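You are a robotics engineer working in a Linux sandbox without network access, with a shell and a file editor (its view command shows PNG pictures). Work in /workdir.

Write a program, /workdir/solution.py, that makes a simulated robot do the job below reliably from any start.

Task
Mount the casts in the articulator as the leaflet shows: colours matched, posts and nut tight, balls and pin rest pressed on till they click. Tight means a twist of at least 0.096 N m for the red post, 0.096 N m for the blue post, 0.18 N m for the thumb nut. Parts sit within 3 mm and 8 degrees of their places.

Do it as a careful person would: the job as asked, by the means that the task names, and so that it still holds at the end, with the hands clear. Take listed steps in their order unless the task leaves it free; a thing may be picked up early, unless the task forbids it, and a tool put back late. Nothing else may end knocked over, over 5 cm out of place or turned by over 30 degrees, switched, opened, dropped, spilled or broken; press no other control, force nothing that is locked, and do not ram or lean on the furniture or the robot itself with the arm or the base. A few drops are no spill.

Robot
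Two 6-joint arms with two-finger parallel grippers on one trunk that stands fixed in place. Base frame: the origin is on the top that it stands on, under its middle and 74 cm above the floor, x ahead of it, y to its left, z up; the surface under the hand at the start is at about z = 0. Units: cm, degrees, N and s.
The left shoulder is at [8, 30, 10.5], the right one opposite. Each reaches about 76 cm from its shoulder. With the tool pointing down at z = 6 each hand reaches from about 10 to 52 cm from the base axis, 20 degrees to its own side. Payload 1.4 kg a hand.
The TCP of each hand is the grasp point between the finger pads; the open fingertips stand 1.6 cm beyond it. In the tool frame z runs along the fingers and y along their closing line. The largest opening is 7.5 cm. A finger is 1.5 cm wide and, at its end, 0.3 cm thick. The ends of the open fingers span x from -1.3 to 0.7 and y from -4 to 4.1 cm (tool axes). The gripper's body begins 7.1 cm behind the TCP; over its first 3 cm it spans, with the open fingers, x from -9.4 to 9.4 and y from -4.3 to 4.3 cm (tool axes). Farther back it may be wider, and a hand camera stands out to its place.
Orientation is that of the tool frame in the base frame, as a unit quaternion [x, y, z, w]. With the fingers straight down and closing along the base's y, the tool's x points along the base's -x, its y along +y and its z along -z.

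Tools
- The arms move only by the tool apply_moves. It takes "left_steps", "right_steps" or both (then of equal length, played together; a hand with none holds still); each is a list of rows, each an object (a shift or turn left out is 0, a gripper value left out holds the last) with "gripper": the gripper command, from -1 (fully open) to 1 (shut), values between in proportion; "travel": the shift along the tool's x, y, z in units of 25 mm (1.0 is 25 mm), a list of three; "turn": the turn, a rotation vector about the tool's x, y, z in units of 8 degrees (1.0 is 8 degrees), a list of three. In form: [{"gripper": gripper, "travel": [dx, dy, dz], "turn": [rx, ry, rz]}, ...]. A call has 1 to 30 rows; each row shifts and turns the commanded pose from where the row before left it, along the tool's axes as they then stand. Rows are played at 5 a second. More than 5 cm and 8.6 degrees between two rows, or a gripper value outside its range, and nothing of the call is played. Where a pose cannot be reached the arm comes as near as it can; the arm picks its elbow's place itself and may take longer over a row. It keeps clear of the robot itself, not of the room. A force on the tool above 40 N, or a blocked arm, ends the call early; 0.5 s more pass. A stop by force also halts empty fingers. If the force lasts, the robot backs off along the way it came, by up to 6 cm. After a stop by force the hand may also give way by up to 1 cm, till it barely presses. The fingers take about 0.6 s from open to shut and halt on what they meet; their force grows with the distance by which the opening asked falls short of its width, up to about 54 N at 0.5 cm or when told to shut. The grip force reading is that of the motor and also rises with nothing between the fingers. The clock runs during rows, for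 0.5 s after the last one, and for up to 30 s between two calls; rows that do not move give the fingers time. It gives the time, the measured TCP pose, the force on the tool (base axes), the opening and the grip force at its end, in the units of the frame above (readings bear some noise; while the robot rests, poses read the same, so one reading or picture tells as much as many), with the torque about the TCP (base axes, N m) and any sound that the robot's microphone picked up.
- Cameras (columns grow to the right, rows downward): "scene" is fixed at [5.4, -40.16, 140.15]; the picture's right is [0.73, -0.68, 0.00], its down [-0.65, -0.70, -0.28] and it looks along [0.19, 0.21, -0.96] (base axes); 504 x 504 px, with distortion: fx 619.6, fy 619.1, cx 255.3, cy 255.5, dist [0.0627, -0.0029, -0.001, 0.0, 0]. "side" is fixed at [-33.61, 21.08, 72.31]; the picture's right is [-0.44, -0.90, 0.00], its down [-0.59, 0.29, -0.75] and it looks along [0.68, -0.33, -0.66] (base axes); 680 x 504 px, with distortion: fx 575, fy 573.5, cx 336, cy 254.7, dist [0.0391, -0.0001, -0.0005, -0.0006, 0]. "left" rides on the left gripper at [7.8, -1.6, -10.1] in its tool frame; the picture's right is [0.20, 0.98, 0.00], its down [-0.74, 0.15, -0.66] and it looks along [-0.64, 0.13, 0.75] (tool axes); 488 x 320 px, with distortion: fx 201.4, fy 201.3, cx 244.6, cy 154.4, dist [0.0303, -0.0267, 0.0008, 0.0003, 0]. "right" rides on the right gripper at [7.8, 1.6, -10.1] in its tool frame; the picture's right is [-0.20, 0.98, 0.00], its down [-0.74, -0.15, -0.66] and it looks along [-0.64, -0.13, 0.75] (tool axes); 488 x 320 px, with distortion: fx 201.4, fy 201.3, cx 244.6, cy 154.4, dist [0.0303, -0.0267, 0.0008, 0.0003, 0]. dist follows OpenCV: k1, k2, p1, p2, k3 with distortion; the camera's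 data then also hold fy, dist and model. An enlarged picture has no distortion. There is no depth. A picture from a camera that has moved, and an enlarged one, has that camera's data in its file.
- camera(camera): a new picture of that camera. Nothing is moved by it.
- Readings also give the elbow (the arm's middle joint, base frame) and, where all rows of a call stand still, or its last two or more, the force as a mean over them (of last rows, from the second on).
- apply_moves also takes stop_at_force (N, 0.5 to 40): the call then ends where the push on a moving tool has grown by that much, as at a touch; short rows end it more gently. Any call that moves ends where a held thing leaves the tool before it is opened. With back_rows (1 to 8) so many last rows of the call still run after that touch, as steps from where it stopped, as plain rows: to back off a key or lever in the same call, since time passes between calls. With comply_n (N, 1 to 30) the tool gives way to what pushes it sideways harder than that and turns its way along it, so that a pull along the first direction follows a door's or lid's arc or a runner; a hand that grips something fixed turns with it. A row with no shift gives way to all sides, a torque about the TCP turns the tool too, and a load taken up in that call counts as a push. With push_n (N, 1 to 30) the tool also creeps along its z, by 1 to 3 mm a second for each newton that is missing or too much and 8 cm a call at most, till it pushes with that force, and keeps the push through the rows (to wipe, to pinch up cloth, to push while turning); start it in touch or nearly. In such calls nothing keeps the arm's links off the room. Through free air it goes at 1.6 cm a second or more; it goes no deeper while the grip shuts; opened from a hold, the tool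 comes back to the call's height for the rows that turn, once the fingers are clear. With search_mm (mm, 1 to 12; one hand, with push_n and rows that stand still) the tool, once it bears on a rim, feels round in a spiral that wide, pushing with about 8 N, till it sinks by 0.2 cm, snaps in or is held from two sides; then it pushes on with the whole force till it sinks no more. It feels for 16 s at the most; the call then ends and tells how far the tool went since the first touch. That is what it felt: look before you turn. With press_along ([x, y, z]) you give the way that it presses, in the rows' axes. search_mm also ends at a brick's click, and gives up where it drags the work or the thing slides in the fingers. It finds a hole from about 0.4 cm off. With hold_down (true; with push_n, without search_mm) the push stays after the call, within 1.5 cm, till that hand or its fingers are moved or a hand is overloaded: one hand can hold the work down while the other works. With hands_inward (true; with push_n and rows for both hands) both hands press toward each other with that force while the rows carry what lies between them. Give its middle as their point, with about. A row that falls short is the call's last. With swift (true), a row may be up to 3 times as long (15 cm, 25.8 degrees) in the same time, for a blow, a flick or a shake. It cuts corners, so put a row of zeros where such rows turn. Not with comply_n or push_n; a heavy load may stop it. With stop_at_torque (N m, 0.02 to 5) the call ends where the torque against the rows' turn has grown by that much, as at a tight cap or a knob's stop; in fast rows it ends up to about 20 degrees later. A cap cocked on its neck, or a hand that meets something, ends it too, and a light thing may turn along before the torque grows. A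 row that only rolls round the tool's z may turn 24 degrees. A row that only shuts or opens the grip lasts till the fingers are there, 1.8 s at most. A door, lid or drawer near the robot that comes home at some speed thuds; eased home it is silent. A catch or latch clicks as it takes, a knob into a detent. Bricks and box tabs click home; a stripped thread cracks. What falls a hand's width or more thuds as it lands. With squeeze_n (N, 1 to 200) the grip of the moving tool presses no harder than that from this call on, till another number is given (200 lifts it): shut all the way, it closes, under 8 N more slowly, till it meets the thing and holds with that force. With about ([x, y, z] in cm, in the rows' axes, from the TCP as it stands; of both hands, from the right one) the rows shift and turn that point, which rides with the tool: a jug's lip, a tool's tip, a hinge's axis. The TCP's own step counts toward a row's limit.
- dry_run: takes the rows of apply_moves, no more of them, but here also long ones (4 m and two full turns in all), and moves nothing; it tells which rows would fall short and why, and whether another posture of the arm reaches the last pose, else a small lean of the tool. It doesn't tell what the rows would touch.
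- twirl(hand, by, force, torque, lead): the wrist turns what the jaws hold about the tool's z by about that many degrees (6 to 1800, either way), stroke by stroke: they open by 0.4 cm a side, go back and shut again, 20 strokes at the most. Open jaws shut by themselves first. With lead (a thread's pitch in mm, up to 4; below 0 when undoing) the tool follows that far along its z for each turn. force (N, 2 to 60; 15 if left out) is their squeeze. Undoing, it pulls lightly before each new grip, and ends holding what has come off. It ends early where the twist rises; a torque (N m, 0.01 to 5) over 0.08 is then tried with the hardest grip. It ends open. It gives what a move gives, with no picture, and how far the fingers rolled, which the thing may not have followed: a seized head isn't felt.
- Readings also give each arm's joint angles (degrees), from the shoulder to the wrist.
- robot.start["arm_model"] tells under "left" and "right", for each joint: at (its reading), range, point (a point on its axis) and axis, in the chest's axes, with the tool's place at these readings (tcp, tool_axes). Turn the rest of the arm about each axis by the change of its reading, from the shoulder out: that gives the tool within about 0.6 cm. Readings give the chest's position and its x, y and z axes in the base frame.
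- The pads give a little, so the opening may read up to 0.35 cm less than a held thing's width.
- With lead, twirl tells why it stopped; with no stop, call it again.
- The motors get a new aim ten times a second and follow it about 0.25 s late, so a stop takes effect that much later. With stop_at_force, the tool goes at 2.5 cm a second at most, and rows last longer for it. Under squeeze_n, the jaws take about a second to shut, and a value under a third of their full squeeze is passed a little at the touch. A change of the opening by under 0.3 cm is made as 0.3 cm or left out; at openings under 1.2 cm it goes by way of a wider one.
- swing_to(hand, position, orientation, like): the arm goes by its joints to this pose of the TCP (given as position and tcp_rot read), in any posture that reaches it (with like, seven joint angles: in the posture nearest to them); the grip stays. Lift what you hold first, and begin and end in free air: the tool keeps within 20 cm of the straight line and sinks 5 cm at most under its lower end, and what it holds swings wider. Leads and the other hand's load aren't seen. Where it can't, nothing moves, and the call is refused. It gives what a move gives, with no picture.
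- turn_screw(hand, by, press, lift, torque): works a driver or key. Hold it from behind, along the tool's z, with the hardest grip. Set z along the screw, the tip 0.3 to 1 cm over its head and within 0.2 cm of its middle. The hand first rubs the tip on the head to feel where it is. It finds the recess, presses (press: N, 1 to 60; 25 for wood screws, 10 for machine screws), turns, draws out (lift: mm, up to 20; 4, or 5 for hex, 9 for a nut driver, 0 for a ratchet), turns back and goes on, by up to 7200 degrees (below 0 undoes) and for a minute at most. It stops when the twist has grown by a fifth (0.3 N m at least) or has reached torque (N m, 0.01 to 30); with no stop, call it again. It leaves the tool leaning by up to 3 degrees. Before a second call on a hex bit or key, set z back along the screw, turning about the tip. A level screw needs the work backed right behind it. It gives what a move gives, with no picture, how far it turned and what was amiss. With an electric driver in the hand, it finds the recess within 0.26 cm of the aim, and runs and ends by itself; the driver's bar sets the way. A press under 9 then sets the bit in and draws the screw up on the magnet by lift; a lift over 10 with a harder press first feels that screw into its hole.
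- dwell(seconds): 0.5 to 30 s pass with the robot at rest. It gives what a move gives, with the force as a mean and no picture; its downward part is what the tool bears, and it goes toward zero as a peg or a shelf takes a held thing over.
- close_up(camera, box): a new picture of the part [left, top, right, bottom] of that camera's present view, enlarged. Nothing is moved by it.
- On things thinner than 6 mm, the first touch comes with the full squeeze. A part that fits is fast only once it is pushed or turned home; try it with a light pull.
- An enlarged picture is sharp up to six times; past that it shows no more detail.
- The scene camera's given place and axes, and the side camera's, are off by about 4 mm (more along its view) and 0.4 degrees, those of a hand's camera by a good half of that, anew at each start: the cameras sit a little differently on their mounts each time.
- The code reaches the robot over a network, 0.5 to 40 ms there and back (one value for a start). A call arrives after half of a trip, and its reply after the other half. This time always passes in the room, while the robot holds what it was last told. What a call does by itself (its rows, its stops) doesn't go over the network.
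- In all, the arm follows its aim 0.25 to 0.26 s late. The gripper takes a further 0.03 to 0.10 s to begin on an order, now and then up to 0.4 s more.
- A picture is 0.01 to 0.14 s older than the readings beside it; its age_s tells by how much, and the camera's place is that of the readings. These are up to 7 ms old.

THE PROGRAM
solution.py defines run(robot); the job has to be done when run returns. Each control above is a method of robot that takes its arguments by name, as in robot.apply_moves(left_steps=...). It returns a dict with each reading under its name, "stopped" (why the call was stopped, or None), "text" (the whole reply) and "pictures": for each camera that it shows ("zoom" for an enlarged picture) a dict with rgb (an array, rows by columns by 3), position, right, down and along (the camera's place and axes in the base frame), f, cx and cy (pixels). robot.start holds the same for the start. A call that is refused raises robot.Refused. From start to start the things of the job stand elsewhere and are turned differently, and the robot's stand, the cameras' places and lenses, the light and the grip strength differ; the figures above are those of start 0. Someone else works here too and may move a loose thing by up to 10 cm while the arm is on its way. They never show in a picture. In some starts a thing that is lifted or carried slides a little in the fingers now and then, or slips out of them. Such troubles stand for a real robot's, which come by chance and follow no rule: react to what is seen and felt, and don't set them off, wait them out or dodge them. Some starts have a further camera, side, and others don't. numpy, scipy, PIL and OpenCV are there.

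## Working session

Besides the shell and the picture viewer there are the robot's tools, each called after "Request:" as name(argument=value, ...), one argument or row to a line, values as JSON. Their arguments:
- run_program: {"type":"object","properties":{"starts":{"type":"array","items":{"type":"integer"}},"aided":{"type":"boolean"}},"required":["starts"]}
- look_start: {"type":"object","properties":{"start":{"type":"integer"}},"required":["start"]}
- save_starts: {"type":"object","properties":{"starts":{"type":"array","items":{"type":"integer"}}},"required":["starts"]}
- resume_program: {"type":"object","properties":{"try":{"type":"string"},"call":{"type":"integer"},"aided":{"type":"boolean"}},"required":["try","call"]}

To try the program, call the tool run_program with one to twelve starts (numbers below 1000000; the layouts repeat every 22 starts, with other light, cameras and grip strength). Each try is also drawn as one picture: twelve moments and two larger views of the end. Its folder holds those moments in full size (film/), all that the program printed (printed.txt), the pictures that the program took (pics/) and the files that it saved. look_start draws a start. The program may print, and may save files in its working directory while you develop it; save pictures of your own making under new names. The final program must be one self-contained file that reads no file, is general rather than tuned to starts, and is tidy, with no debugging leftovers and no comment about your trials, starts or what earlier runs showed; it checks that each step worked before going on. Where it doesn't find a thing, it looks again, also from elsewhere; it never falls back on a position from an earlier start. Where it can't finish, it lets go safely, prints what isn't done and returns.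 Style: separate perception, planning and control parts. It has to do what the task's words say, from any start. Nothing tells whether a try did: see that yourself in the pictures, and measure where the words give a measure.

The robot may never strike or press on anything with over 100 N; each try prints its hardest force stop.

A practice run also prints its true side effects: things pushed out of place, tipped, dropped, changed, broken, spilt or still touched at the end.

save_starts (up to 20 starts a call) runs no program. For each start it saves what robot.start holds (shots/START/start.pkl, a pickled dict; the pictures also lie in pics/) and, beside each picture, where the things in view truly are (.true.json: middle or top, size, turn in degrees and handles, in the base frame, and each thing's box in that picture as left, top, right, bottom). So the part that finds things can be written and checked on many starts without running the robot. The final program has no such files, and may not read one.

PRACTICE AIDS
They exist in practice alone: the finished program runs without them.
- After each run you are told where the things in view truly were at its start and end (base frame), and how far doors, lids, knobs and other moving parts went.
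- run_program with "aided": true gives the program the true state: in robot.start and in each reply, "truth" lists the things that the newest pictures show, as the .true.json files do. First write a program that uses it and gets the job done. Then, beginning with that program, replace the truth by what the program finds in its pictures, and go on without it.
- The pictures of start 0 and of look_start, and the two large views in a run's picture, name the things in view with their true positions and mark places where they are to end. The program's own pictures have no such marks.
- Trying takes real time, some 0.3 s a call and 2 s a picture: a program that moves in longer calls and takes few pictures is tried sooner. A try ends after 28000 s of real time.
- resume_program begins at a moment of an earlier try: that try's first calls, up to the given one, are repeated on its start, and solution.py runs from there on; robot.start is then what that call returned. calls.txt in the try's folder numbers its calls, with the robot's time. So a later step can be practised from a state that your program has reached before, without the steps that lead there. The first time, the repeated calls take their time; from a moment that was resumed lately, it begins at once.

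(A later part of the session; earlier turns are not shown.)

```bash
cd /workdir && cat src/c_belief.py src/c_vision.py
```

```text
# ======================================================================================
# Perception: one joint belief about the arms' errors and the places of things
# ======================================================================================


def spread(shift, turn):
    """The covariance of a small step with these standard deviations (cm; degrees)."""
    return np.diag(np.r_[np.broadcast_to(shift, 3), np.broadcast_to(turn, 3) * DEG] ** 2)


class HandError:
    """How a hand's true pose differs from its reading.

    The values are a shift and a lean of the arm's foot, then for each joint an offset, its give
    under the arm's weight and a wandering rest. Play in the gears is followed from the readings.
    """
    GIVE = np.array([0, 0.045, 0.045, 0.3, 0.5, 0]) * DEG
    WANDER = np.array([0.07, 0.06, 0.08, 0.15, 0.13, 0.15]) * DEG
    PRIOR = np.r_[1.1, 0.9, 0.5, np.array([0.7, 0.7, 0.7, 0.6, 0.6, 3.0, 3.0, 3.5]) * DEG, 0.5 * GIVE, WANDER]
    PLAY = np.array([0.12, 0, 0, 0.04, 0.05, 0.02]) * DEG

    def __init__(self, chain, at, read):
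        self.chain, self.at, self.values = chain, at, np.zeros(len(self.PRIOR))
        self.wandering = slice(at.stop - 6, at.stop)
        self.joints, self.play = chain.solve(read)[0], np.zeros(6)

    @property
    def footing(self):
        return shifted(turned(np.eye(4), rot(np.r_[self.values[3:5], 0]), self.chain.foot), self.values[:3])

    def joint_errors(self, joints):
        offsets, give, wander = self.values[5:].reshape(3, 6)
        return offsets + (self.GIVE + give) * self.chain.torques(joints) + wander

    def true_pose(self, joints):
        return self.footing @ self.chain.forward(joints + self.joint_errors(joints))

    def joints_for(self, T):
        """The joint readings at which the hand is truly at T, and the room left in their range."""
        joints, slack = self.chain.solve(inverse(self.footing) @ T)
        joints = joints - self.joint_errors(joints - self.values[5:11])
        return joints, np.where(slack < -0.9, slack, self.chain.slack(joints))

    @property
    def pose(self):
        return self.true_pose(self.joints + self.play)

    def slope(self):
        """How a step of the true pose, in its own axes, depends on the values."""
        T = self.pose
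        of_foot = adjoint(inverse(shifted(T, -self.chain.foot)))[:, :5]
        rates = self.chain.rates(self.joints + self.joint_errors(self.joints))
        rates = np.vstack([T[:3, :3].T @ rates[:3], T[:3, :3].T @ rates[3:]])
        return np.hstack([of_foot, rates, rates * self.chain.torques(self.joints), rates])


@dataclass
class Frame:
    """A thing or a camera: its pose in its parent's frame, and its place in the covariance."""
    parent: str
    pose: np.ndarray
    at: slice


class Belief:
    """A Kalman filter over frames that hang on the room (None), on a hand or on each other."""

    def __init__(self):
        self.covariance = np.zeros((0, 0))
        self.frames, self.hands = {}, {}

    def _grow(self, count):
        self.covariance = np.pad(self.covariance, (0, count))
        return slice(len(self.covariance) - count, len(self.covariance))

    def _reset(self, at, covariance):
        self.covariance[at], self.covariance[:, at] = 0, 0
        self.covariance[at, at] = covariance

    def add_hand(self, side, chain, read):
        hand = self.hands[side] = HandError(chain, self._grow(len(HandError.PRIOR)), read)
        self._reset(hand.at, np.diag(hand.PRIOR ** 2))

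    def put(self, name, parent, T, covariance):
        """Say anew where a frame is in its parent, forgetting what was known of it."""
        at = self.frames[name].at if name in self.frames else self._grow(6)
        self.frames[name] = Frame(parent, T, at)
        self._reset(at, covariance)

    def loosen(self, name, covariance):
        at = self.frames[name].at
        self.covariance[at, at] += covariance

    def _fade(self, at, kept, covariance):
        self.covariance[at] *= kept
        self.covariance[:, at] *= kept
        self.covariance[at, at] += (1 - kept ** 2) * covariance

    def fade(self, name, kept, covariance):
        """Let a frame's small offset from its parent partly give way to a new, unknown one."""
        frame = self.frames[name]
        frame.pose = nudge(kept * step_of(frame.pose))
        self._fade(frame.at, kept, covariance)

    def stir(self, name, shift, turn):
        """Allow for a slide and a spin of a thing on what it rests on (cm; degrees)."""
        level_axes = adjoint(pose(rotation=self.pose(name)[:3, :3].T))
        self.loosen(name, level_axes @ spread((shift, shift, 0), (0, 0, turn)) @ level_axes.T)

    def shake(self, side, turn):
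        """Allow for a bend of each joint of an arm by about this many degrees."""
        at = self.hands[side].wandering
        self.covariance[at, at] += (turn * DEG) ** 2 * np.eye(6)

    def hang(self, name, parent):
        """Let a frame ride with another parent from now on."""
        T, slope = self.relative(name, parent)
        frame = self.frames[name]
        self.covariance[frame.at] = slope @ self.covariance
        self.covariance[:, frame.at] = self.covariance @ slope.T
        frame.parent, frame.pose = parent, T

    def follow(self, side, read):
        """Take a hand's new reading."""
        hand = self.hands[side]
        joints = hand.chain.solve(read)[0]
        way = norm((joints - hand.joints) * JOINT_WEIGHTS)
        hand.play = np.clip(hand.play - (joints - hand.joints), -hand.PLAY, hand.PLAY)
        hand.joints = joints
        kept = np.exp(-(way + min(10 * way, 2)) / 20)
        hand.values[-6:] *= kept
        self._fade(hand.wandering, kept, np.diag(hand.WANDER ** 2))

    def root(self, name):
        """The hand that a frame rides with, or None."""
        return self.root(self.frames[name].parent) if name in self.frames else name

    def pose(self, name):
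        if name is None or name in self.hands:
            return self.hands[name].pose if name else np.eye(4)
        return self.pose(self.frames[name].parent) @ self.frames[name].pose

    def _slope(self, name):
        slope = np.zeros((6, len(self.covariance)))
        if name in self.hands:
            slope[:, self.hands[name].at] = self.hands[name].slope()
        elif name is not None:
            frame = self.frames[name]
            slope = adjoint(inverse(frame.pose)) @ self._slope(frame.parent)
            slope[:, frame.at] = np.eye(6)
        return slope

    def relative(self, name, other):
        """A frame's pose in another, and how a step of it depends on the filter's state."""
        T = inverse(self.pose(other)) @ self.pose(name)
        return T, self._slope(name) - adjoint(inverse(T)) @ self._slope(other)

    def expect(self, names, other):
        """The poses of frames in another, and their joint covariance."""
        poses, slopes = zip(*(self.relative(name, other) for name in names))
        return poses, np.vstack(slopes) @ self.covariance @ np.vstack(slopes).T

    def surprise(self, name, other, T, information, gradient):
        """A finding's squared distance from what was expected, in standard deviations."""
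        (expected,), covariance = self.expect([name], other)
        off = step_of(inverse(expected) @ T)
        return off @ np.linalg.solve(np.eye(6) + information @ covariance, information @ off + 2 * gradient)

    def absorb(self, findings):
        """Take in findings (name, other frame, pose in it, information, gradient)."""
        information = block_diag(*(f[3] for f in findings))
        gradient = np.concatenate([f[4] for f in findings])
        taken = np.zeros(len(self.covariance))
        for _ in range(3):
            poses, slopes = zip(*(self.relative(*f[:2]) for f in findings))
            slope = np.vstack(slopes)
            off = np.concatenate([step_of(inverse(f[2]) @ T) for f, T in zip(findings, poses)])
            shared = self.covariance @ slope.T
            gain = np.linalg.solve(np.eye(len(off)) + slope @ shared @ information, shared.T).T
            step = gain @ (gradient + information @ (slope @ taken - off)) - taken
            taken += step
            for hand in self.hands.values():
                hand.values += step[hand.at]
            for frame in self.frames.values():
                frame.pose = frame.pose @ nudge(step[frame.at])
        self.covariance -= gain @ information @ shared.T
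        self.covariance = (self.covariance + self.covariance.T) / 2

    def insist(self, name, other, T, shift, turn):
        """Take in that a frame is at T in another, within these deviations (cm; degrees)."""
        self.absorb([(name, other, T, np.diag(1 / spread(shift, turn).diagonal()), np.zeros(6))])
# ======================================================================================
# Perception: fitting shapes to pictures
# ======================================================================================


class Picture:
    """A picture without distortion, and the pose that the robot gives for its camera."""

    def __init__(self, data):
        self.rgb = np.ascontiguousarray(data["rgb"], np.float32)
        self.size = np.array(self.rgb.shape[1::-1])
        self.focal, self.centre = data["f"], np.array([data["cx"], data["cy"]]) - 0.5
        self.read_pose = camera_pose(data)
        self._gradients = {}

    def project(self, points):
        return self.focal * points[..., :2] / np.maximum(points[..., 2:], 0.5) + self.centre

    def inside(self, pixels, border=3):
        return ((pixels > border) & (pixels < self.size - 1 - border)).all(-1)

    def gradients(self, blur):
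        """The colour gradients along columns and rows, and the brightness, at one blur."""
        if blur not in self._gradients:
            soft = cv2.GaussianBlur(self.rgb, (0, 0), blur)
            slopes = [cv2.Sobel(soft, cv2.CV_32F, dx, 1 - dx, scale=1 / 8) for dx in (1, 0)]
            self._gradients[blur] = *slopes, cv2.GaussianBlur(self.rgb.mean(2), (0, 0), 2 * blur) + 25
        return self._gradients[blur]


def camera_pose(data):
    return pose(data["position"], rot(rotvec(np.array([data["right"], data["down"], data["along"]]).T)))


def sample(image, pixels):
    grid = np.ascontiguousarray(pixels, np.float32).reshape(pixels.shape[0], -1, 2)
    return cv2.remap(image, grid, None, cv2.INTER_LINEAR, borderMode=cv2.BORDER_REPLICATE).reshape(
        pixels.shape[:-1] + image.shape[2:])


@dataclass
class Outline:
    """The edge points of a shape that a picture should show."""
    points: np.ndarray
    pixels: np.ndarray
    normals: np.ndarray
    weights: np.ndarray
    rim: np.ndarray
    swell: np.ndarray


def visible_outline(picture, shape, T, others=()):
    """The outline of a shape at pose T in the camera's frame; others (shape, pose) may hide it."""
    eye = inverse(T)[:3, 3]
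    points, tangents, lengths, outward, rim = shape.outline(eye)
    placed = carry(T, points)
    pixels = picture.project(placed)
    shown = np.flatnonzero(picture.inside(pixels) & (placed[:, 2] > 2))
    for other, P in [(shape, T), *others]:
        probes = carry(inverse(P) @ T, points[shown] + 0.04 * outward[shown])
        its_eye, free = inverse(P)[:3, 3], np.ones(len(shown), bool)
        if (norm(np.cross(unit(probes - its_eye), other.centre - its_eye)) < other.radius).any():
            for solid in other.solids:
                free &= ~solid.blocks(its_eye, probes)
        shown = shown[free]
    along = (picture.project(placed[shown] + 0.01 * tangents[shown] @ T[:3, :3].T) - pixels[shown]) / 0.01
    normals = unit(along)[:, ::-1] * (1, -1)
    outside = picture.project(placed[shown] + 0.01 * outward[shown] @ T[:3, :3].T) - pixels[shown]
    swell = (outside * normals).sum(1) / 0.01
    return Outline(points[shown], pixels[shown], normals, lengths[shown] * norm(along), rim[shown], swell)


def edge_candidates(picture, outline, reach, blur, count=4):
    """The strongest edges near each outline point: their offsets along its normal, and strengths."""
    gx, gy, brightness = picture.gradients(blur)
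    step = max(0.5, blur / 2)
    offsets = np.arange(-np.ceil(reach / step) - 1, np.ceil(reach / step) + 2) * step
    n = outline.normals[:, None]
    t = n[..., ::-1] * (1, -1)
    places = outline.pixels[:, None] + offsets[:, None] * n
    dx, dy = (sum(sample(g, places + s * t) for s in (-1.5, 0, 1.5)) / 3 for g in (gx, gy))
    across, along = (norm(dx * v[..., :1] + dy * v[..., 1:]) for v in (n, t))
    left, middle, right = across[:, :-2], across[:, 1:-1], across[:, 2:]
    peak = (middle > left) & (middle >= right) & picture.inside(places[:, 1:-1], 1)
    contrast = np.maximum(across - 1.5 * along, 0)[:, 1:-1] * blur / sample(brightness, places[:, 1:-1])
    strength = np.where(peak, contrast ** 2 / (contrast ** 2 + 0.04 ** 2), 0)
    exact = offsets[1:-1] + step * np.clip((right - left) / (2 * (2 * middle - left - right) + 1e-9), -0.5, 0.5)
    best = np.argsort(-strength * np.exp(-0.5 * (exact / reach) ** 2), 1)[:, :count]
    return np.take_along_axis(exact, best, 1), np.take_along_axis(strength, best, 1)


def edge_misses(picture, outline, candidates, T, width):
    """For the shape at pose T: each outline point's way to its edge, and the trust in that."""
    offsets, strengths = candidates
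    moved = ((picture.project(carry(T, outline.points)) - outline.pixels) * outline.normals).sum(1)
    misses = offsets - moved[:, None]
    likely = strengths * np.exp(-0.5 * (misses / width) ** 2)
    total = likely.sum(1)
    return (likely * misses).sum(1) / (total + 1e-9), total / (total + 0.25)


def pixel_slopes(picture, points, normals, T):
    """How far points of a shape move along these directions of the picture with a step of T."""
    placed = carry(T, points)
    pull = picture.focal / placed[:, 2:] * np.c_[normals, -(normals * placed[:, :2]).sum(1) / placed[:, 2]] @ T[:3, :3]
    return np.c_[pull, np.cross(points, pull)]


def best_shift(picture, outlines, covariance):
    """The shift in the picture that lays outlines best on its edges, given the shift's covariance."""
    pixels, normals, weights = (np.concatenate([getattr(o, k) for o in outlines]) for k in ("pixels", "normals", "weights"))
    gx, gy, brightness = picture.gradients(1.5)
    doubled = np.stack([(gx * gx - gy * gy).sum(2), 2 * (gx * gy).sum(2)], -1)
    doubled /= (norm(doubled) + (0.03 * brightness) ** 2)[..., None]
    reach = int(np.clip(3.5 * np.sqrt(covariance.diagonal().max()), 4, 160))
    field_ = cv2.GaussianBlur(doubled.astype(np.float32), (0, 0), np.clip(reach / 25, 1, 3))
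    stamp = np.zeros_like(field_)
    columns, rows = np.round(pixels).astype(int).clip(0, picture.size - 1).T
    np.add.at(stamp, (rows, columns), weights[:, None] * np.c_[normals[:, 0] ** 2 - normals[:, 1] ** 2, 2 * normals.prod(1)])
    score = cv2.matchTemplate(cv2.copyMakeBorder(field_, *[reach] * 4, cv2.BORDER_CONSTANT), stamp, cv2.TM_CCORR)
    shifts = np.stack(np.meshgrid(*[np.arange(-reach, reach + 1.0)] * 2), -1)
    unlikely = (shifts @ np.linalg.inv(covariance + 4 * np.eye(2)) * shifts).sum(-1)
    return shifts.reshape(-1, 2)[(score / score.max() - 0.02 * unlikely).argmax()]


SWELL = 0.04


@dataclass
class Fit:
    """A shape's pose in the camera's frame, and what the picture alone says about a step from it."""
    pose: np.ndarray
    information: np.ndarray
    gradient: np.ndarray
    match: float
    length: float

    @property
    def good(self):
        return self.match > 0.45 and self.length > 2


def first_guess(picture, outlines, poses, covariance, groups, scale):
    """Steps that shift each group of outlines in turn onto the picture's edges."""
    steps = np.zeros(len(covariance))
    for group in groups:
        group = [k for k in group if len(outlines[k].points) > 5]
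        slope, total = np.zeros((2, len(steps))), sum(outlines[k].weights.sum() for k in group)
        for k in group:
            middle = np.tile(outlines[k].points.mean(0), (2, 1))
            slope[:, 6 * k:6 * k + 6] = pixel_slopes(picture, middle, np.eye(2), poses[k]) * outlines[k].weights.sum() / total
        doubt = slope @ covariance @ slope.T
        if np.sqrt(doubt.trace()) > 0.12 * scale:
            moved = [(outlines[k], poses[k] @ nudge(steps[6 * k:6 * k + 6])) for k in group]
            shift = best_shift(picture, [replace(o, pixels=picture.project(carry(T, o.points))) for o, T in moved], doubt)
            gain = covariance @ slope.T @ np.linalg.inv(doubt + (0.04 * scale) ** 2 * np.eye(2))
            steps, covariance = steps + gain @ shift, covariance - gain @ slope @ covariance
    return steps


def fit_shapes(picture, shapes, poses, covariance, others=(), groups=(), start=None):
    """Fit shapes whose expected poses in the camera's frame have this joint covariance.

    Others (shape, pose) only hide them. The search sets out from the steps in start, and first
    shifts each group of shapes as a whole. A shape may look thicker or thinner by about SWELL,
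    so its thickness says little about its distance.
    """
    count = len(shapes)
    steps = np.zeros((count, 6)) if start is None else start.reshape(count, 6).copy()

    def placed():
        return [T @ nudge(s) for T, s in zip(poses, steps)]

    def outlines():
        now = list(zip(shapes, placed()))
        return [visible_outline(picture, *now[k], now[:k] + now[k + 1:] + list(others)) for k in range(count)]

    def evidence(seen, found, width):
        information, gradient, trusts = np.zeros((count, 6, 6)), np.zeros((count, 6)), [np.zeros(0)] * count
        for k, (outline, candidates, T) in enumerate(zip(seen, found, placed())):
            if candidates is not None:
                miss, trusts[k] = edge_misses(picture, outline, candidates, T, width)
                slope = np.c_[pixel_slopes(picture, outline.points, outline.normals, T), outline.swell]
                weighted = slope.T * trusts[k] * outline.weights / (25 * width ** 2)
                full, pull = weighted @ slope, weighted @ miss
                share = full[:6, 6] / (full[6, 6] + SWELL ** -2)
                information[k], gradient[k] = full[:6, :6] - np.outer(share, full[6, :6]), pull[:6] - share * pull[6]
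        return information, gradient, trusts

    scale = picture.focal / np.mean([max(point(T, s.centre)[2], 5) for s, T in zip(shapes, poses)])
    if groups:
        steps += first_guess(picture, outlines(), placed(), covariance, groups, scale).reshape(count, 6)
    fine = float(np.clip(0.025 * scale, 0.7, 1.2))
    for width in (np.array([0.16, 0.09, 0.05, 0]) * scale).clip(fine):
        seen = outlines()
        blur = 1.0 if width < 3.5 else 1.5
        found = [edge_candidates(picture, o, 3 * width, blur) if len(o.points) else None for o in seen]
        for _ in range(5):
            information, gradient, _ = evidence(seen, found, width)
            information = block_diag(*information)
            pulled = gradient.ravel() + information @ steps.ravel()
            steps = (covariance @ np.linalg.solve(np.eye(6 * count) + information @ covariance, pulled)).reshape(-1, 6)
    fits = []
    for outline, T, information, gradient, trust in zip(seen, placed(), *evidence(seen, found, fine)):
        weights = outline.weights * np.where(outline.rim, 1, 0.5)
        match = float(trust @ weights / (weights.sum() + 1e-9) / 0.8)
        fits.append(Fit(T, information, gradient, match, outline.weights.sum() / scale))
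    return fits
```

```bash
cd /workdir && cat src/c_weyes.py src/d_kinematics.py src/e_room.py
```

```text
# ======================================================================================
# Perception: looking at known things
# ======================================================================================

SIDES = ("left", "right")
SURE_MATCH = 0.58
SURPRISING = 20


def reading_pose(reading, side):
    return pose(reading[f"{side}_position"], Rotation.from_quat(reading[f"{side}_tcp_rot"]).as_matrix())


class Eyes:
    """Takes enlarged pictures, fits the things in them and hands the result to the belief."""

    def __init__(self, robot, belief):
        self.robot, self.belief = robot, belief
        self.lenses = {name: Picture(robot.start["pictures"][name]) for name in SIDES + ("scene",)}
        self.openings = {side: robot.start[f"{side}_grip_width"] for side in SIDES}
        self.viewpoints, self.random = {}, np.random.default_rng(0)
        belief.put("scene camera", None, self.lenses["scene"].read_pose, spread((0.35, 0.35, 0.6), 0.35))
        for side in SIDES:
            mount = inverse(reading_pose(robot.start, side)) @ self.lenses[side].read_pose
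            belief.put(f"{side} camera", side, mount, spread((0.22, 0.22, 0.3), 0.3))

    def picture(self, camera, points, margin):
        """An enlarged picture around points of the room, with a margin in cm."""
        lens = self.lenses[camera]
        seen = carry(inverse(self.belief.pose(f"{camera} camera")), points)
        pixels = lens.project(seen).clip(0, lens.size)
        reach = (pixels.max(0) - pixels.min(0)) / 2 + margin * lens.focal / max(np.median(seen[:, 2]), 5)
        half = lens.size / 2 * np.clip((2 * reach / lens.size).max(), 1 / 6, 0.995)
        middle = np.clip((pixels.max(0) + pixels.min(0)) / 2, half + 0.1, lens.size - half - 0.1)
        reply = self.robot.close_up(camera=camera, box=np.r_[middle - half, middle + half].tolist())
        return Picture(reply["pictures"]["zoom"])

    def look(self, camera, names, focus=None):
        """Look at the named things, or at points of them; returns how well each one matched."""
        if focus is None:
            focus = np.vstack([carry(self.belief.pose(n), SHAPES[n].corners) for n in names])
        doubt = np.sqrt(self.belief.expect(names, f"{camera} camera")[1].diagonal().reshape(-1, 6)[:, :3].sum(1).max())
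        return self.study(self.picture(camera, focus, 0.7 + 2.5 * doubt), camera, names)

    def arms_in(self, camera):
        """What hides things from a camera: the arms' shapes, with their poses in its frame."""
        back = inverse(self.belief.pose(f"{camera} camera"))
        shapes = [(hand_shape(self.openings[side]), back @ self.belief.pose(side)) for side in SIDES]
        for side, hand in self.belief.hands.items():
            if side != camera:
                balls = arm_balls(hand, side, hand.joints, self.openings[side])
                shapes.append((Blob(balls[(balls[:, 3] > 1.4) | (balls[:, 3] == 0.9)] + (0, 0, 0, 0.3)), back))
        return shapes

    def study(self, picture, camera, names):
        """Fit the named things, and the others in view, to a picture; returns the fits."""
        belief, frame = self.belief, f"{camera} camera"
        back = inverse(belief.pose(frame))
        in_view = {n: back @ belief.pose(n) for n in belief.frames if n in SHAPES}
        in_view = {n: T for n, T in in_view.items() if n in names or shows(picture, SHAPES[n], T)}
        fitted = sorted(in_view, key=lambda n: (n not in names, -SHAPES[n].radius))[:max(len(names), 7)]
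        others = self.arms_in(camera) + [(SHAPES[n], T) for n, T in in_view.items() if n not in fitted]
        shapes, (poses, covariance) = [SHAPES[n] for n in fitted], belief.expect(fitted, frame)
        covariance = covariance + block_diag(*map(leeway, shapes, poses))
        named = [k for k, n in enumerate(fitted) if n in names]
        groups = [[k for k, n in enumerate(fitted) if belief.root(n) != camera]] + [[k] for k in named]
        best = None
        for widen, scatter in self._searches(covariance):
            doubt = widen ** 2 * covariance
            start = scatter * self.random.multivariate_normal(np.zeros(len(doubt)), doubt, check_valid="ignore", method="eigh")
            fits = fit_shapes(picture, shapes, poses, doubt, others, groups, start)
            score = sum(f.length * (f.match - 0.3) for f in fits) / (1 + 0.04 * widen)
            if best is None or score > best[0]:
                best = score, fits
            if all(best[1][k].match > SURE_MATCH or best[1][k].length < 12 * (k > 0) for k in named):
                break
        fits = dict(zip(fitted, best[1]))
        self._absorb(camera, {n: fit for n, fit in fits.items() if fit.good}, names[0])
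        return fits

    @staticmethod
    def _searches(covariance):
        """For each search in turn: how much wider than the doubt it is, and how far off it sets out."""
        turn = np.sqrt(covariance.diagonal().reshape(-1, 6)[:, 3:].sum(1).max())
        count = 10 if turn > 4.5 * DEG else 3 if turn > 3 * DEG else 0
        return [(1, 0), (3, 0)] + [(1, 0.8)] * count

    def _absorb(self, camera, fits, subject):
        """Hand fits to the belief. Like views err alike, so each thing has an image that is a little off it.

        A surprising fit counts only for the subject of the look and for things that plainly match.
        """
        belief, frame, findings = self.belief, f"{camera} camera", {}
        for name, fit in fits.items():
            image, eye = f"{name} as {camera} sees it", inverse(fit.pose)[:3, 3]
            if image not in belief.frames:
                belief.put(image, name, np.eye(4), np.zeros((6, 6)))
            change = norm(eye - self.viewpoints.get(image, -1e3 * eye)) / norm(eye - SHAPES[name].centre)
            self.viewpoints[image] = eye
            offness = np.linalg.inv(fit.information / 4 + np.linalg.inv(leeway(SHAPES[name], fit.pose)))
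            belief.fade(image, 0.97 * np.exp(-change / 0.6), offness)
            findings[name] = image, frame, fit.pose, fit.information, fit.gradient
        for name, fit in fits.items():
            plain = fit.match > SURE_MATCH and (name == subject or belief.frames[name].parent is None and fit.length > 8)
            for size in 0.05 * 1.6 ** np.arange(8):
                if belief.surprise(*findings[name]) < SURPRISING:
                    break
                if not plain:
                    del findings[name]
                    break
                if belief.frames[name].parent is None:
                    belief.stir(name, size, 4 * size)
                else:
                    belief.loosen(name, spread(size, 8 * size))
                if camera in SIDES and belief.frames[name].parent is None:
                    belief.shake(camera, size)
        if findings:
            belief.absorb(list(findings.values()))


def leeway(shape, T):
    """How far off a shape at the pose T in a camera's frame may seem to be; most of all in its distance."""
    sight = inverse(T)[:3, 3] - shape.centre
    covariance = spread(0.06, 0.07 / shape.radius / DEG)
    covariance[:3, :3] += np.outer(sight, sight) * (0.06 / shape.radius) ** 2
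    about_centre = adjoint(pose(shape.centre))
    return about_centre @ covariance @ about_centre.T


def shows(picture, shape, T):
    corners = carry(T, shape.corners[::3])
    return (picture.inside(picture.project(corners)) & (corners[:, 2] > 3)).mean() > 0.15
# ======================================================================================
# Planning: the arms' kinematics and room
# ======================================================================================

JOINTS = [0, 1, 3, 4, 5, 6]
DOWN = np.diag([-1.0, 1.0, -1.0])
FULL_OPENING = 7.5


def angle_about(axis, a, b):
    """The turn about an axis that takes direction a towards direction b."""
    return np.arctan2(np.cross(a, b) @ axis, (a * b).sum(-1) - (a @ axis) * (b @ axis))


class Chain:
    """One arm as the robot describes it: six turning joints, the middle three parallel."""

    def __init__(self, model, chest):
        self.rest = np.array(model["at"])[JOINTS] * DEG
        self.limits = np.array(model["range"])[JOINTS] * DEG
        self.points = np.array(model["point"])[JOINTS] + chest
        self.axes = unit(np.array(model["axis"])[JOINTS])
        self.tool = pose(np.array(model["tcp"]) + chest, rot(rotvec(np.array(model["tool_axes"]).T)))
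        self.wrist = self.points[5] + self.axes[5] * ((self.points[4] - self.points[5]) @ self.axes[5])
        self.foot = self.points[0] * (1, 1, 0)
        self.weights = {1: (12.4, self.points[1:3].mean(0)), 2: (8.5, self.points[2:4].mean(0)), 3: (4.6, self.points[4]),
                        4: (3.5, self.wrist), 5: (7.0, point(self.tool, (-3.5, 0, -9)))}

    def links(self, q):
        """How each link has moved from the rest posture: six poses for each posture."""
        out, T = [], np.eye(4)
        for j in range(6):
            R = rot((q[..., j, None] - self.rest[j]) * self.axes[j])
            T = T @ pose(self.points[j] - R @ self.points[j], R)
            out.append(T)
        return out

    def forward(self, q):
        return self.links(q)[5] @ self.tool

    def rates(self, q, at=(0, 0, 0)):
        """How fast a point of the tool shifts and turns (base axes) with each joint."""
        links = self.links(q)
        place = point(links[5] @ self.tool, at)
        axes = [L[..., :3, :3] @ a for L, a in zip(links, self.axes)]
        return np.stack([np.concatenate([np.cross(a, place - point(L, p)), a], -1)
                         for L, a, p in zip(links, axes, self.points)], -1)

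    def torques(self, q):
        """About what torque (N m) the links' weights put on each joint."""
        links, moment, total, out = self.links(q), 0.0, 0.0, np.zeros(q.shape)
        for j in range(5, 0, -1):
            weight, centre = self.weights[j]
            moment, total = moment + weight * point(links[j], centre), total + weight
            lever, axis = moment - total * point(links[j], self.points[j]), links[j][..., :3, :3] @ self.axes[j]
            out[..., j] = (lever[..., 0] * axis[..., 1] - lever[..., 1] * axis[..., 0]) / 100
        return out

    def slack(self, q):
        return np.minimum(q - self.limits[:, 0], self.limits[:, 1] - q).min(-1)

    def within(self, q, margin=0.3 * DEG):
        return np.clip(q, self.limits[:, 0] + margin, self.limits[:, 1] - margin)

    def solve(self, T):
        """Joint angles (elbow up) for tool poses, and how far they stay inside their range."""
        single = T.ndim == 2
        G = T.reshape(-1, 4, 4) @ inverse(self.tool)
        (a1, a2, a3, a4, a5, a6), (p1, p2, p3, p4) = self.axes, self.points[:4]
        ahead = np.cross(a2, Z)
        wrist = point(G, self.wrist) - p1
        side = np.arcsin(np.clip((self.wrist - p1) @ a2 / (norm(wrist[:, :2]) + 1e-9), -1, 1))
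        t1 = angle_about(a1, ahead, wrist) - side * a1[2]
        back = rot(-t1[:, None] * a1)
        R = back @ G[:, :3, :3]
        roll_axis = R @ a6
        lean = np.cross(a5, a6) @ a2
        t5 = np.sign(lean) * (np.arcsin(np.clip(roll_axis @ a2, -1, 1)) - np.arcsin(a6 @ a2))
        R5 = rot(t5[:, None] * a5)
        pitch = angle_about(a2, R5 @ a6, roll_axis)
        R4 = rot(pitch[:, None] * a2)
        t6 = angle_about(a6, a5, np.swapaxes(R4 @ R5, 1, 2) @ R @ a5)
        reach = (back @ wrist[..., None])[..., 0] + p1 - R4 @ (self.wrist - p4) - p2
        upper, fore = (v - np.multiply.outer(v @ a2, a2) for v in (p3 - p2, p4 - p3))
        span = norm(reach - np.outer(reach @ a2, a2))
        cosine = (span ** 2 - upper @ upper - fore @ fore) / (2 * norm(upper) * norm(fore))
        bend = np.arccos(np.clip(cosine, -1, 1)) - angle_about(a2, upper, fore)
        t2 = angle_about(a2, upper + rot(bend[:, None] * a2) @ fore, reach)
        turns = np.stack([t1, t2, bend * (a3 @ a2), (pitch - t2 - bend) * (a4 @ a2), t5, t6], -1)
        q = wrap(turns + self.rest)
        slack = np.where(np.abs(cosine) < 1, self.slack(q), -np.abs(cosine))
        return (q[0], slack[0]) if single else (q, slack)
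def _finger_balls():
    """Balls (x, y outward from the pad, z, radius) that fill one finger, in tool axes."""
    balls = []
    for z, left, thick in ((1.45, -1.0, 0.3), (1.0, -1.4, 0.42), (0.5, -1.85, 0.56), (0.0, -2.3, 0.7),
                           (-0.7, -3.0, 0.95), (-1.5, -3.9, 1.25), (-2.4, -5.2, 1.7), (-3.4, -7.0, 2.2),
                           (-4.7, -9.4, 2.4)):
        r = thick / 2
        count = int(min(5, np.ceil((0.55 - left) / (2.2 * r)) + 1))
        balls += [(x, r, z, r) for x in np.linspace(left + r, 0.55 - r, count)]
    return np.array(balls)


FINGER_BALLS = _finger_balls()


def hand_balls(opening, camera_side):
    """Balls (x, y, z, radius) that fill the hand with its camera, in tool axes."""
    fingers = [(FINGER_BALLS + (0, opening / 2, 0, 0)) * (1, side, 1, 1) for side in (1, -1)]
    body = [(x, y, -6.7, 1.5) for x in (-8.0, -5.6, -3.2, -0.7) for y in (-3.0, -1.0, 1.0, 3.0)]
    body += [(-4.56, 0, z, 3.4) for z in (-10.0, -13.0, -16.0)] + [(-8.0, 0, -9.7, 2.2)]
    body += [(x, camera_side * (x + 2) / 6.5, -11.7, 0.9) for x in (0.0, 2.0, 4.0, 6.0)]
    body += [(8.6, camera_side * 1.75, -11.0, 1.9)]
    return np.vstack(fingers + [body])


@functools.cache
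def link_balls(chain):
    """Balls that fill the arm's links at the rest posture: (link, balls) pairs."""
    _, shoulder, elbow, pitch, yaw, _ = chain.points
    upward = unit(np.cross(pitch - elbow, chain.axes[1]))
    knee = elbow + 4.5 * upward + 4 * unit(pitch - elbow)

    def row(a, b, count, radius):
        return np.c_[np.linspace(a, b, count), np.full(count, radius)]

    return [(1, row(shoulder + 0.3 * (elbow - shoulder), elbow, 5, 4.6)),
            (2, row(knee, pitch, 7, 4.3)),
            (3, row((pitch + yaw) / 2, yaw, 2, 4.3)),
            (4, row(chain.wrist, chain.wrist, 1, 3.8))]


def placed_balls(T, balls):
    centres = carry(T, balls[..., :3])
    return np.concatenate([centres, np.broadcast_to(balls[..., 3:], centres.shape[:-1] + (1,))], -1)


def arm_balls(hand, side, joints, opening, load=None):
    """Balls that fill an arm, its hand and its load (balls in tool axes), for one or many postures."""
    links = hand.footing @ np.array(hand.chain.links(joints + hand.joint_errors(hand.joints)))
    tool = links[5] @ hand.chain.tool
    balls = [placed_balls(links[k], b) for k, b in link_balls(hand.chain)]
    balls.append(placed_balls(tool, hand_balls(opening, 1 if side == "right" else -1)))
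    return np.concatenate(balls + ([] if load is None else [placed_balls(tool, load)]), -2)


class Room:
    """The table top and upright boxes with rounded corners that an arm has to keep clear of."""

    def __init__(self, boxes):
        poses, self.halves, self.rounding = (np.array(column, np.float32) for column in zip(*boxes))
        self.frames, self.centres = inverse(poses).astype(np.float32), poses[:, :3, 3]
        self.sizes = norm(self.halves)

    def clearance(self, balls, table=0.0):
        """The least free space, up to 5 cm, around each set of balls (n x m x 4)."""
        centres, radii = balls[..., :3].astype(np.float32), balls[..., 3].astype(np.float32)
        least = np.minimum((centres[..., 2] - radii).min(-1) + table, 5.0)
        low, high = (centres - radii[..., None]).min(1), (centres + radii[..., None]).max(1)
        away = norm(np.maximum(np.maximum(low[:, None] - self.centres, self.centres - high[:, None]), 0))
        for k, near in enumerate((away - self.sizes < 5.0).T):
            if not near.any():
                continue
            over = np.abs(centres[near] @ self.frames[k, :3, :3].T + self.frames[k, :3, 3]) - self.halves[k]
            dx, dy = over[..., 0] + self.rounding[k], over[..., 1] + self.rounding[k]
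            flat = np.hypot(np.maximum(dx, 0), np.maximum(dy, 0)) + np.minimum(np.maximum(dx, dy), 0)
            flat -= self.rounding[k]
            tall = over[..., 2]
            distance = np.hypot(np.maximum(flat, 0), np.maximum(tall, 0)) + np.minimum(np.maximum(flat, tall), 0)
            least[near] = np.minimum(least[near], (distance - radii[near]).min(-1))
        return least


JOINT_WEIGHTS = np.array([40.0, 40.0, 35.0, 25.0, 20.0, 14.0])


def joint_way(a, b, step=1.5):
    count = int(np.ceil(norm((b - a) * JOINT_WEIGHTS) / step)) + 1
    return np.linspace(a, b, max(count, 2))


def find_route(start, goal, clearance, draw, margin):
    """Postures that lead from start to goal and keep a margin, except close to their ends."""
    ends = np.array([start, goal])
    at_ends = np.minimum(clearance(ends) - 0.15, margin)

    def free(a, b):
        way = joint_way(a, b)
        away = norm((way[:, None] - ends) * JOINT_WEIGHTS)
        needed = np.minimum((at_ends + 0.1 * away).min(1), margin)
        return all((clearance(way[s]) >= needed[s]).all() for s in (np.s_[len(way) // 2 % 4::4], np.s_[:]))

    if free(start, goal):
        return [start, goal]
    random = np.random.default_rng(0)
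    trees = [([start], [None]), ([goal], [None])]

    def grow(tree, aim, longest):
        nodes, parents = tree
        distances = norm((np.array(nodes) - aim) * JOINT_WEIGHTS)
        k = int(distances.argmin())
        new = nodes[k] + (aim - nodes[k]) * min(1, longest / (distances[k] + 1e-9))
        if not free(nodes[k], new):
            return None
        nodes.append(new)
        parents.append(k)
        return new

    def branch(tree):
        k, out = len(tree[0]) - 1, []
        while k is not None:
            out.append(tree[0][k])
            k = tree[1][k]
        return out

    for turn, aim in enumerate(draw(random)):
        new = grow(trees[turn % 2], aim, random.uniform(6, 30))
        if new is not None and grow(trees[1 - turn % 2], new, np.inf) is not None:
            route = branch(trees[0])[::-1] + branch(trees[1])[1:]
            break
    else:
        return None
    for _ in range(2):
        dense = [route[0]] + [q for a, b in zip(route, route[1:]) for q in joint_way(a, b, 8)[1:]]
        route, k = [dense[0]], 0
        while k < len(dense) - 1:
            k = next((j for j in range(len(dense) - 1, k + 1, -1) if free(dense[k], dense[j])), k + 1)
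            route.append(dense[k])
        route = route[::-1]
    return route
```

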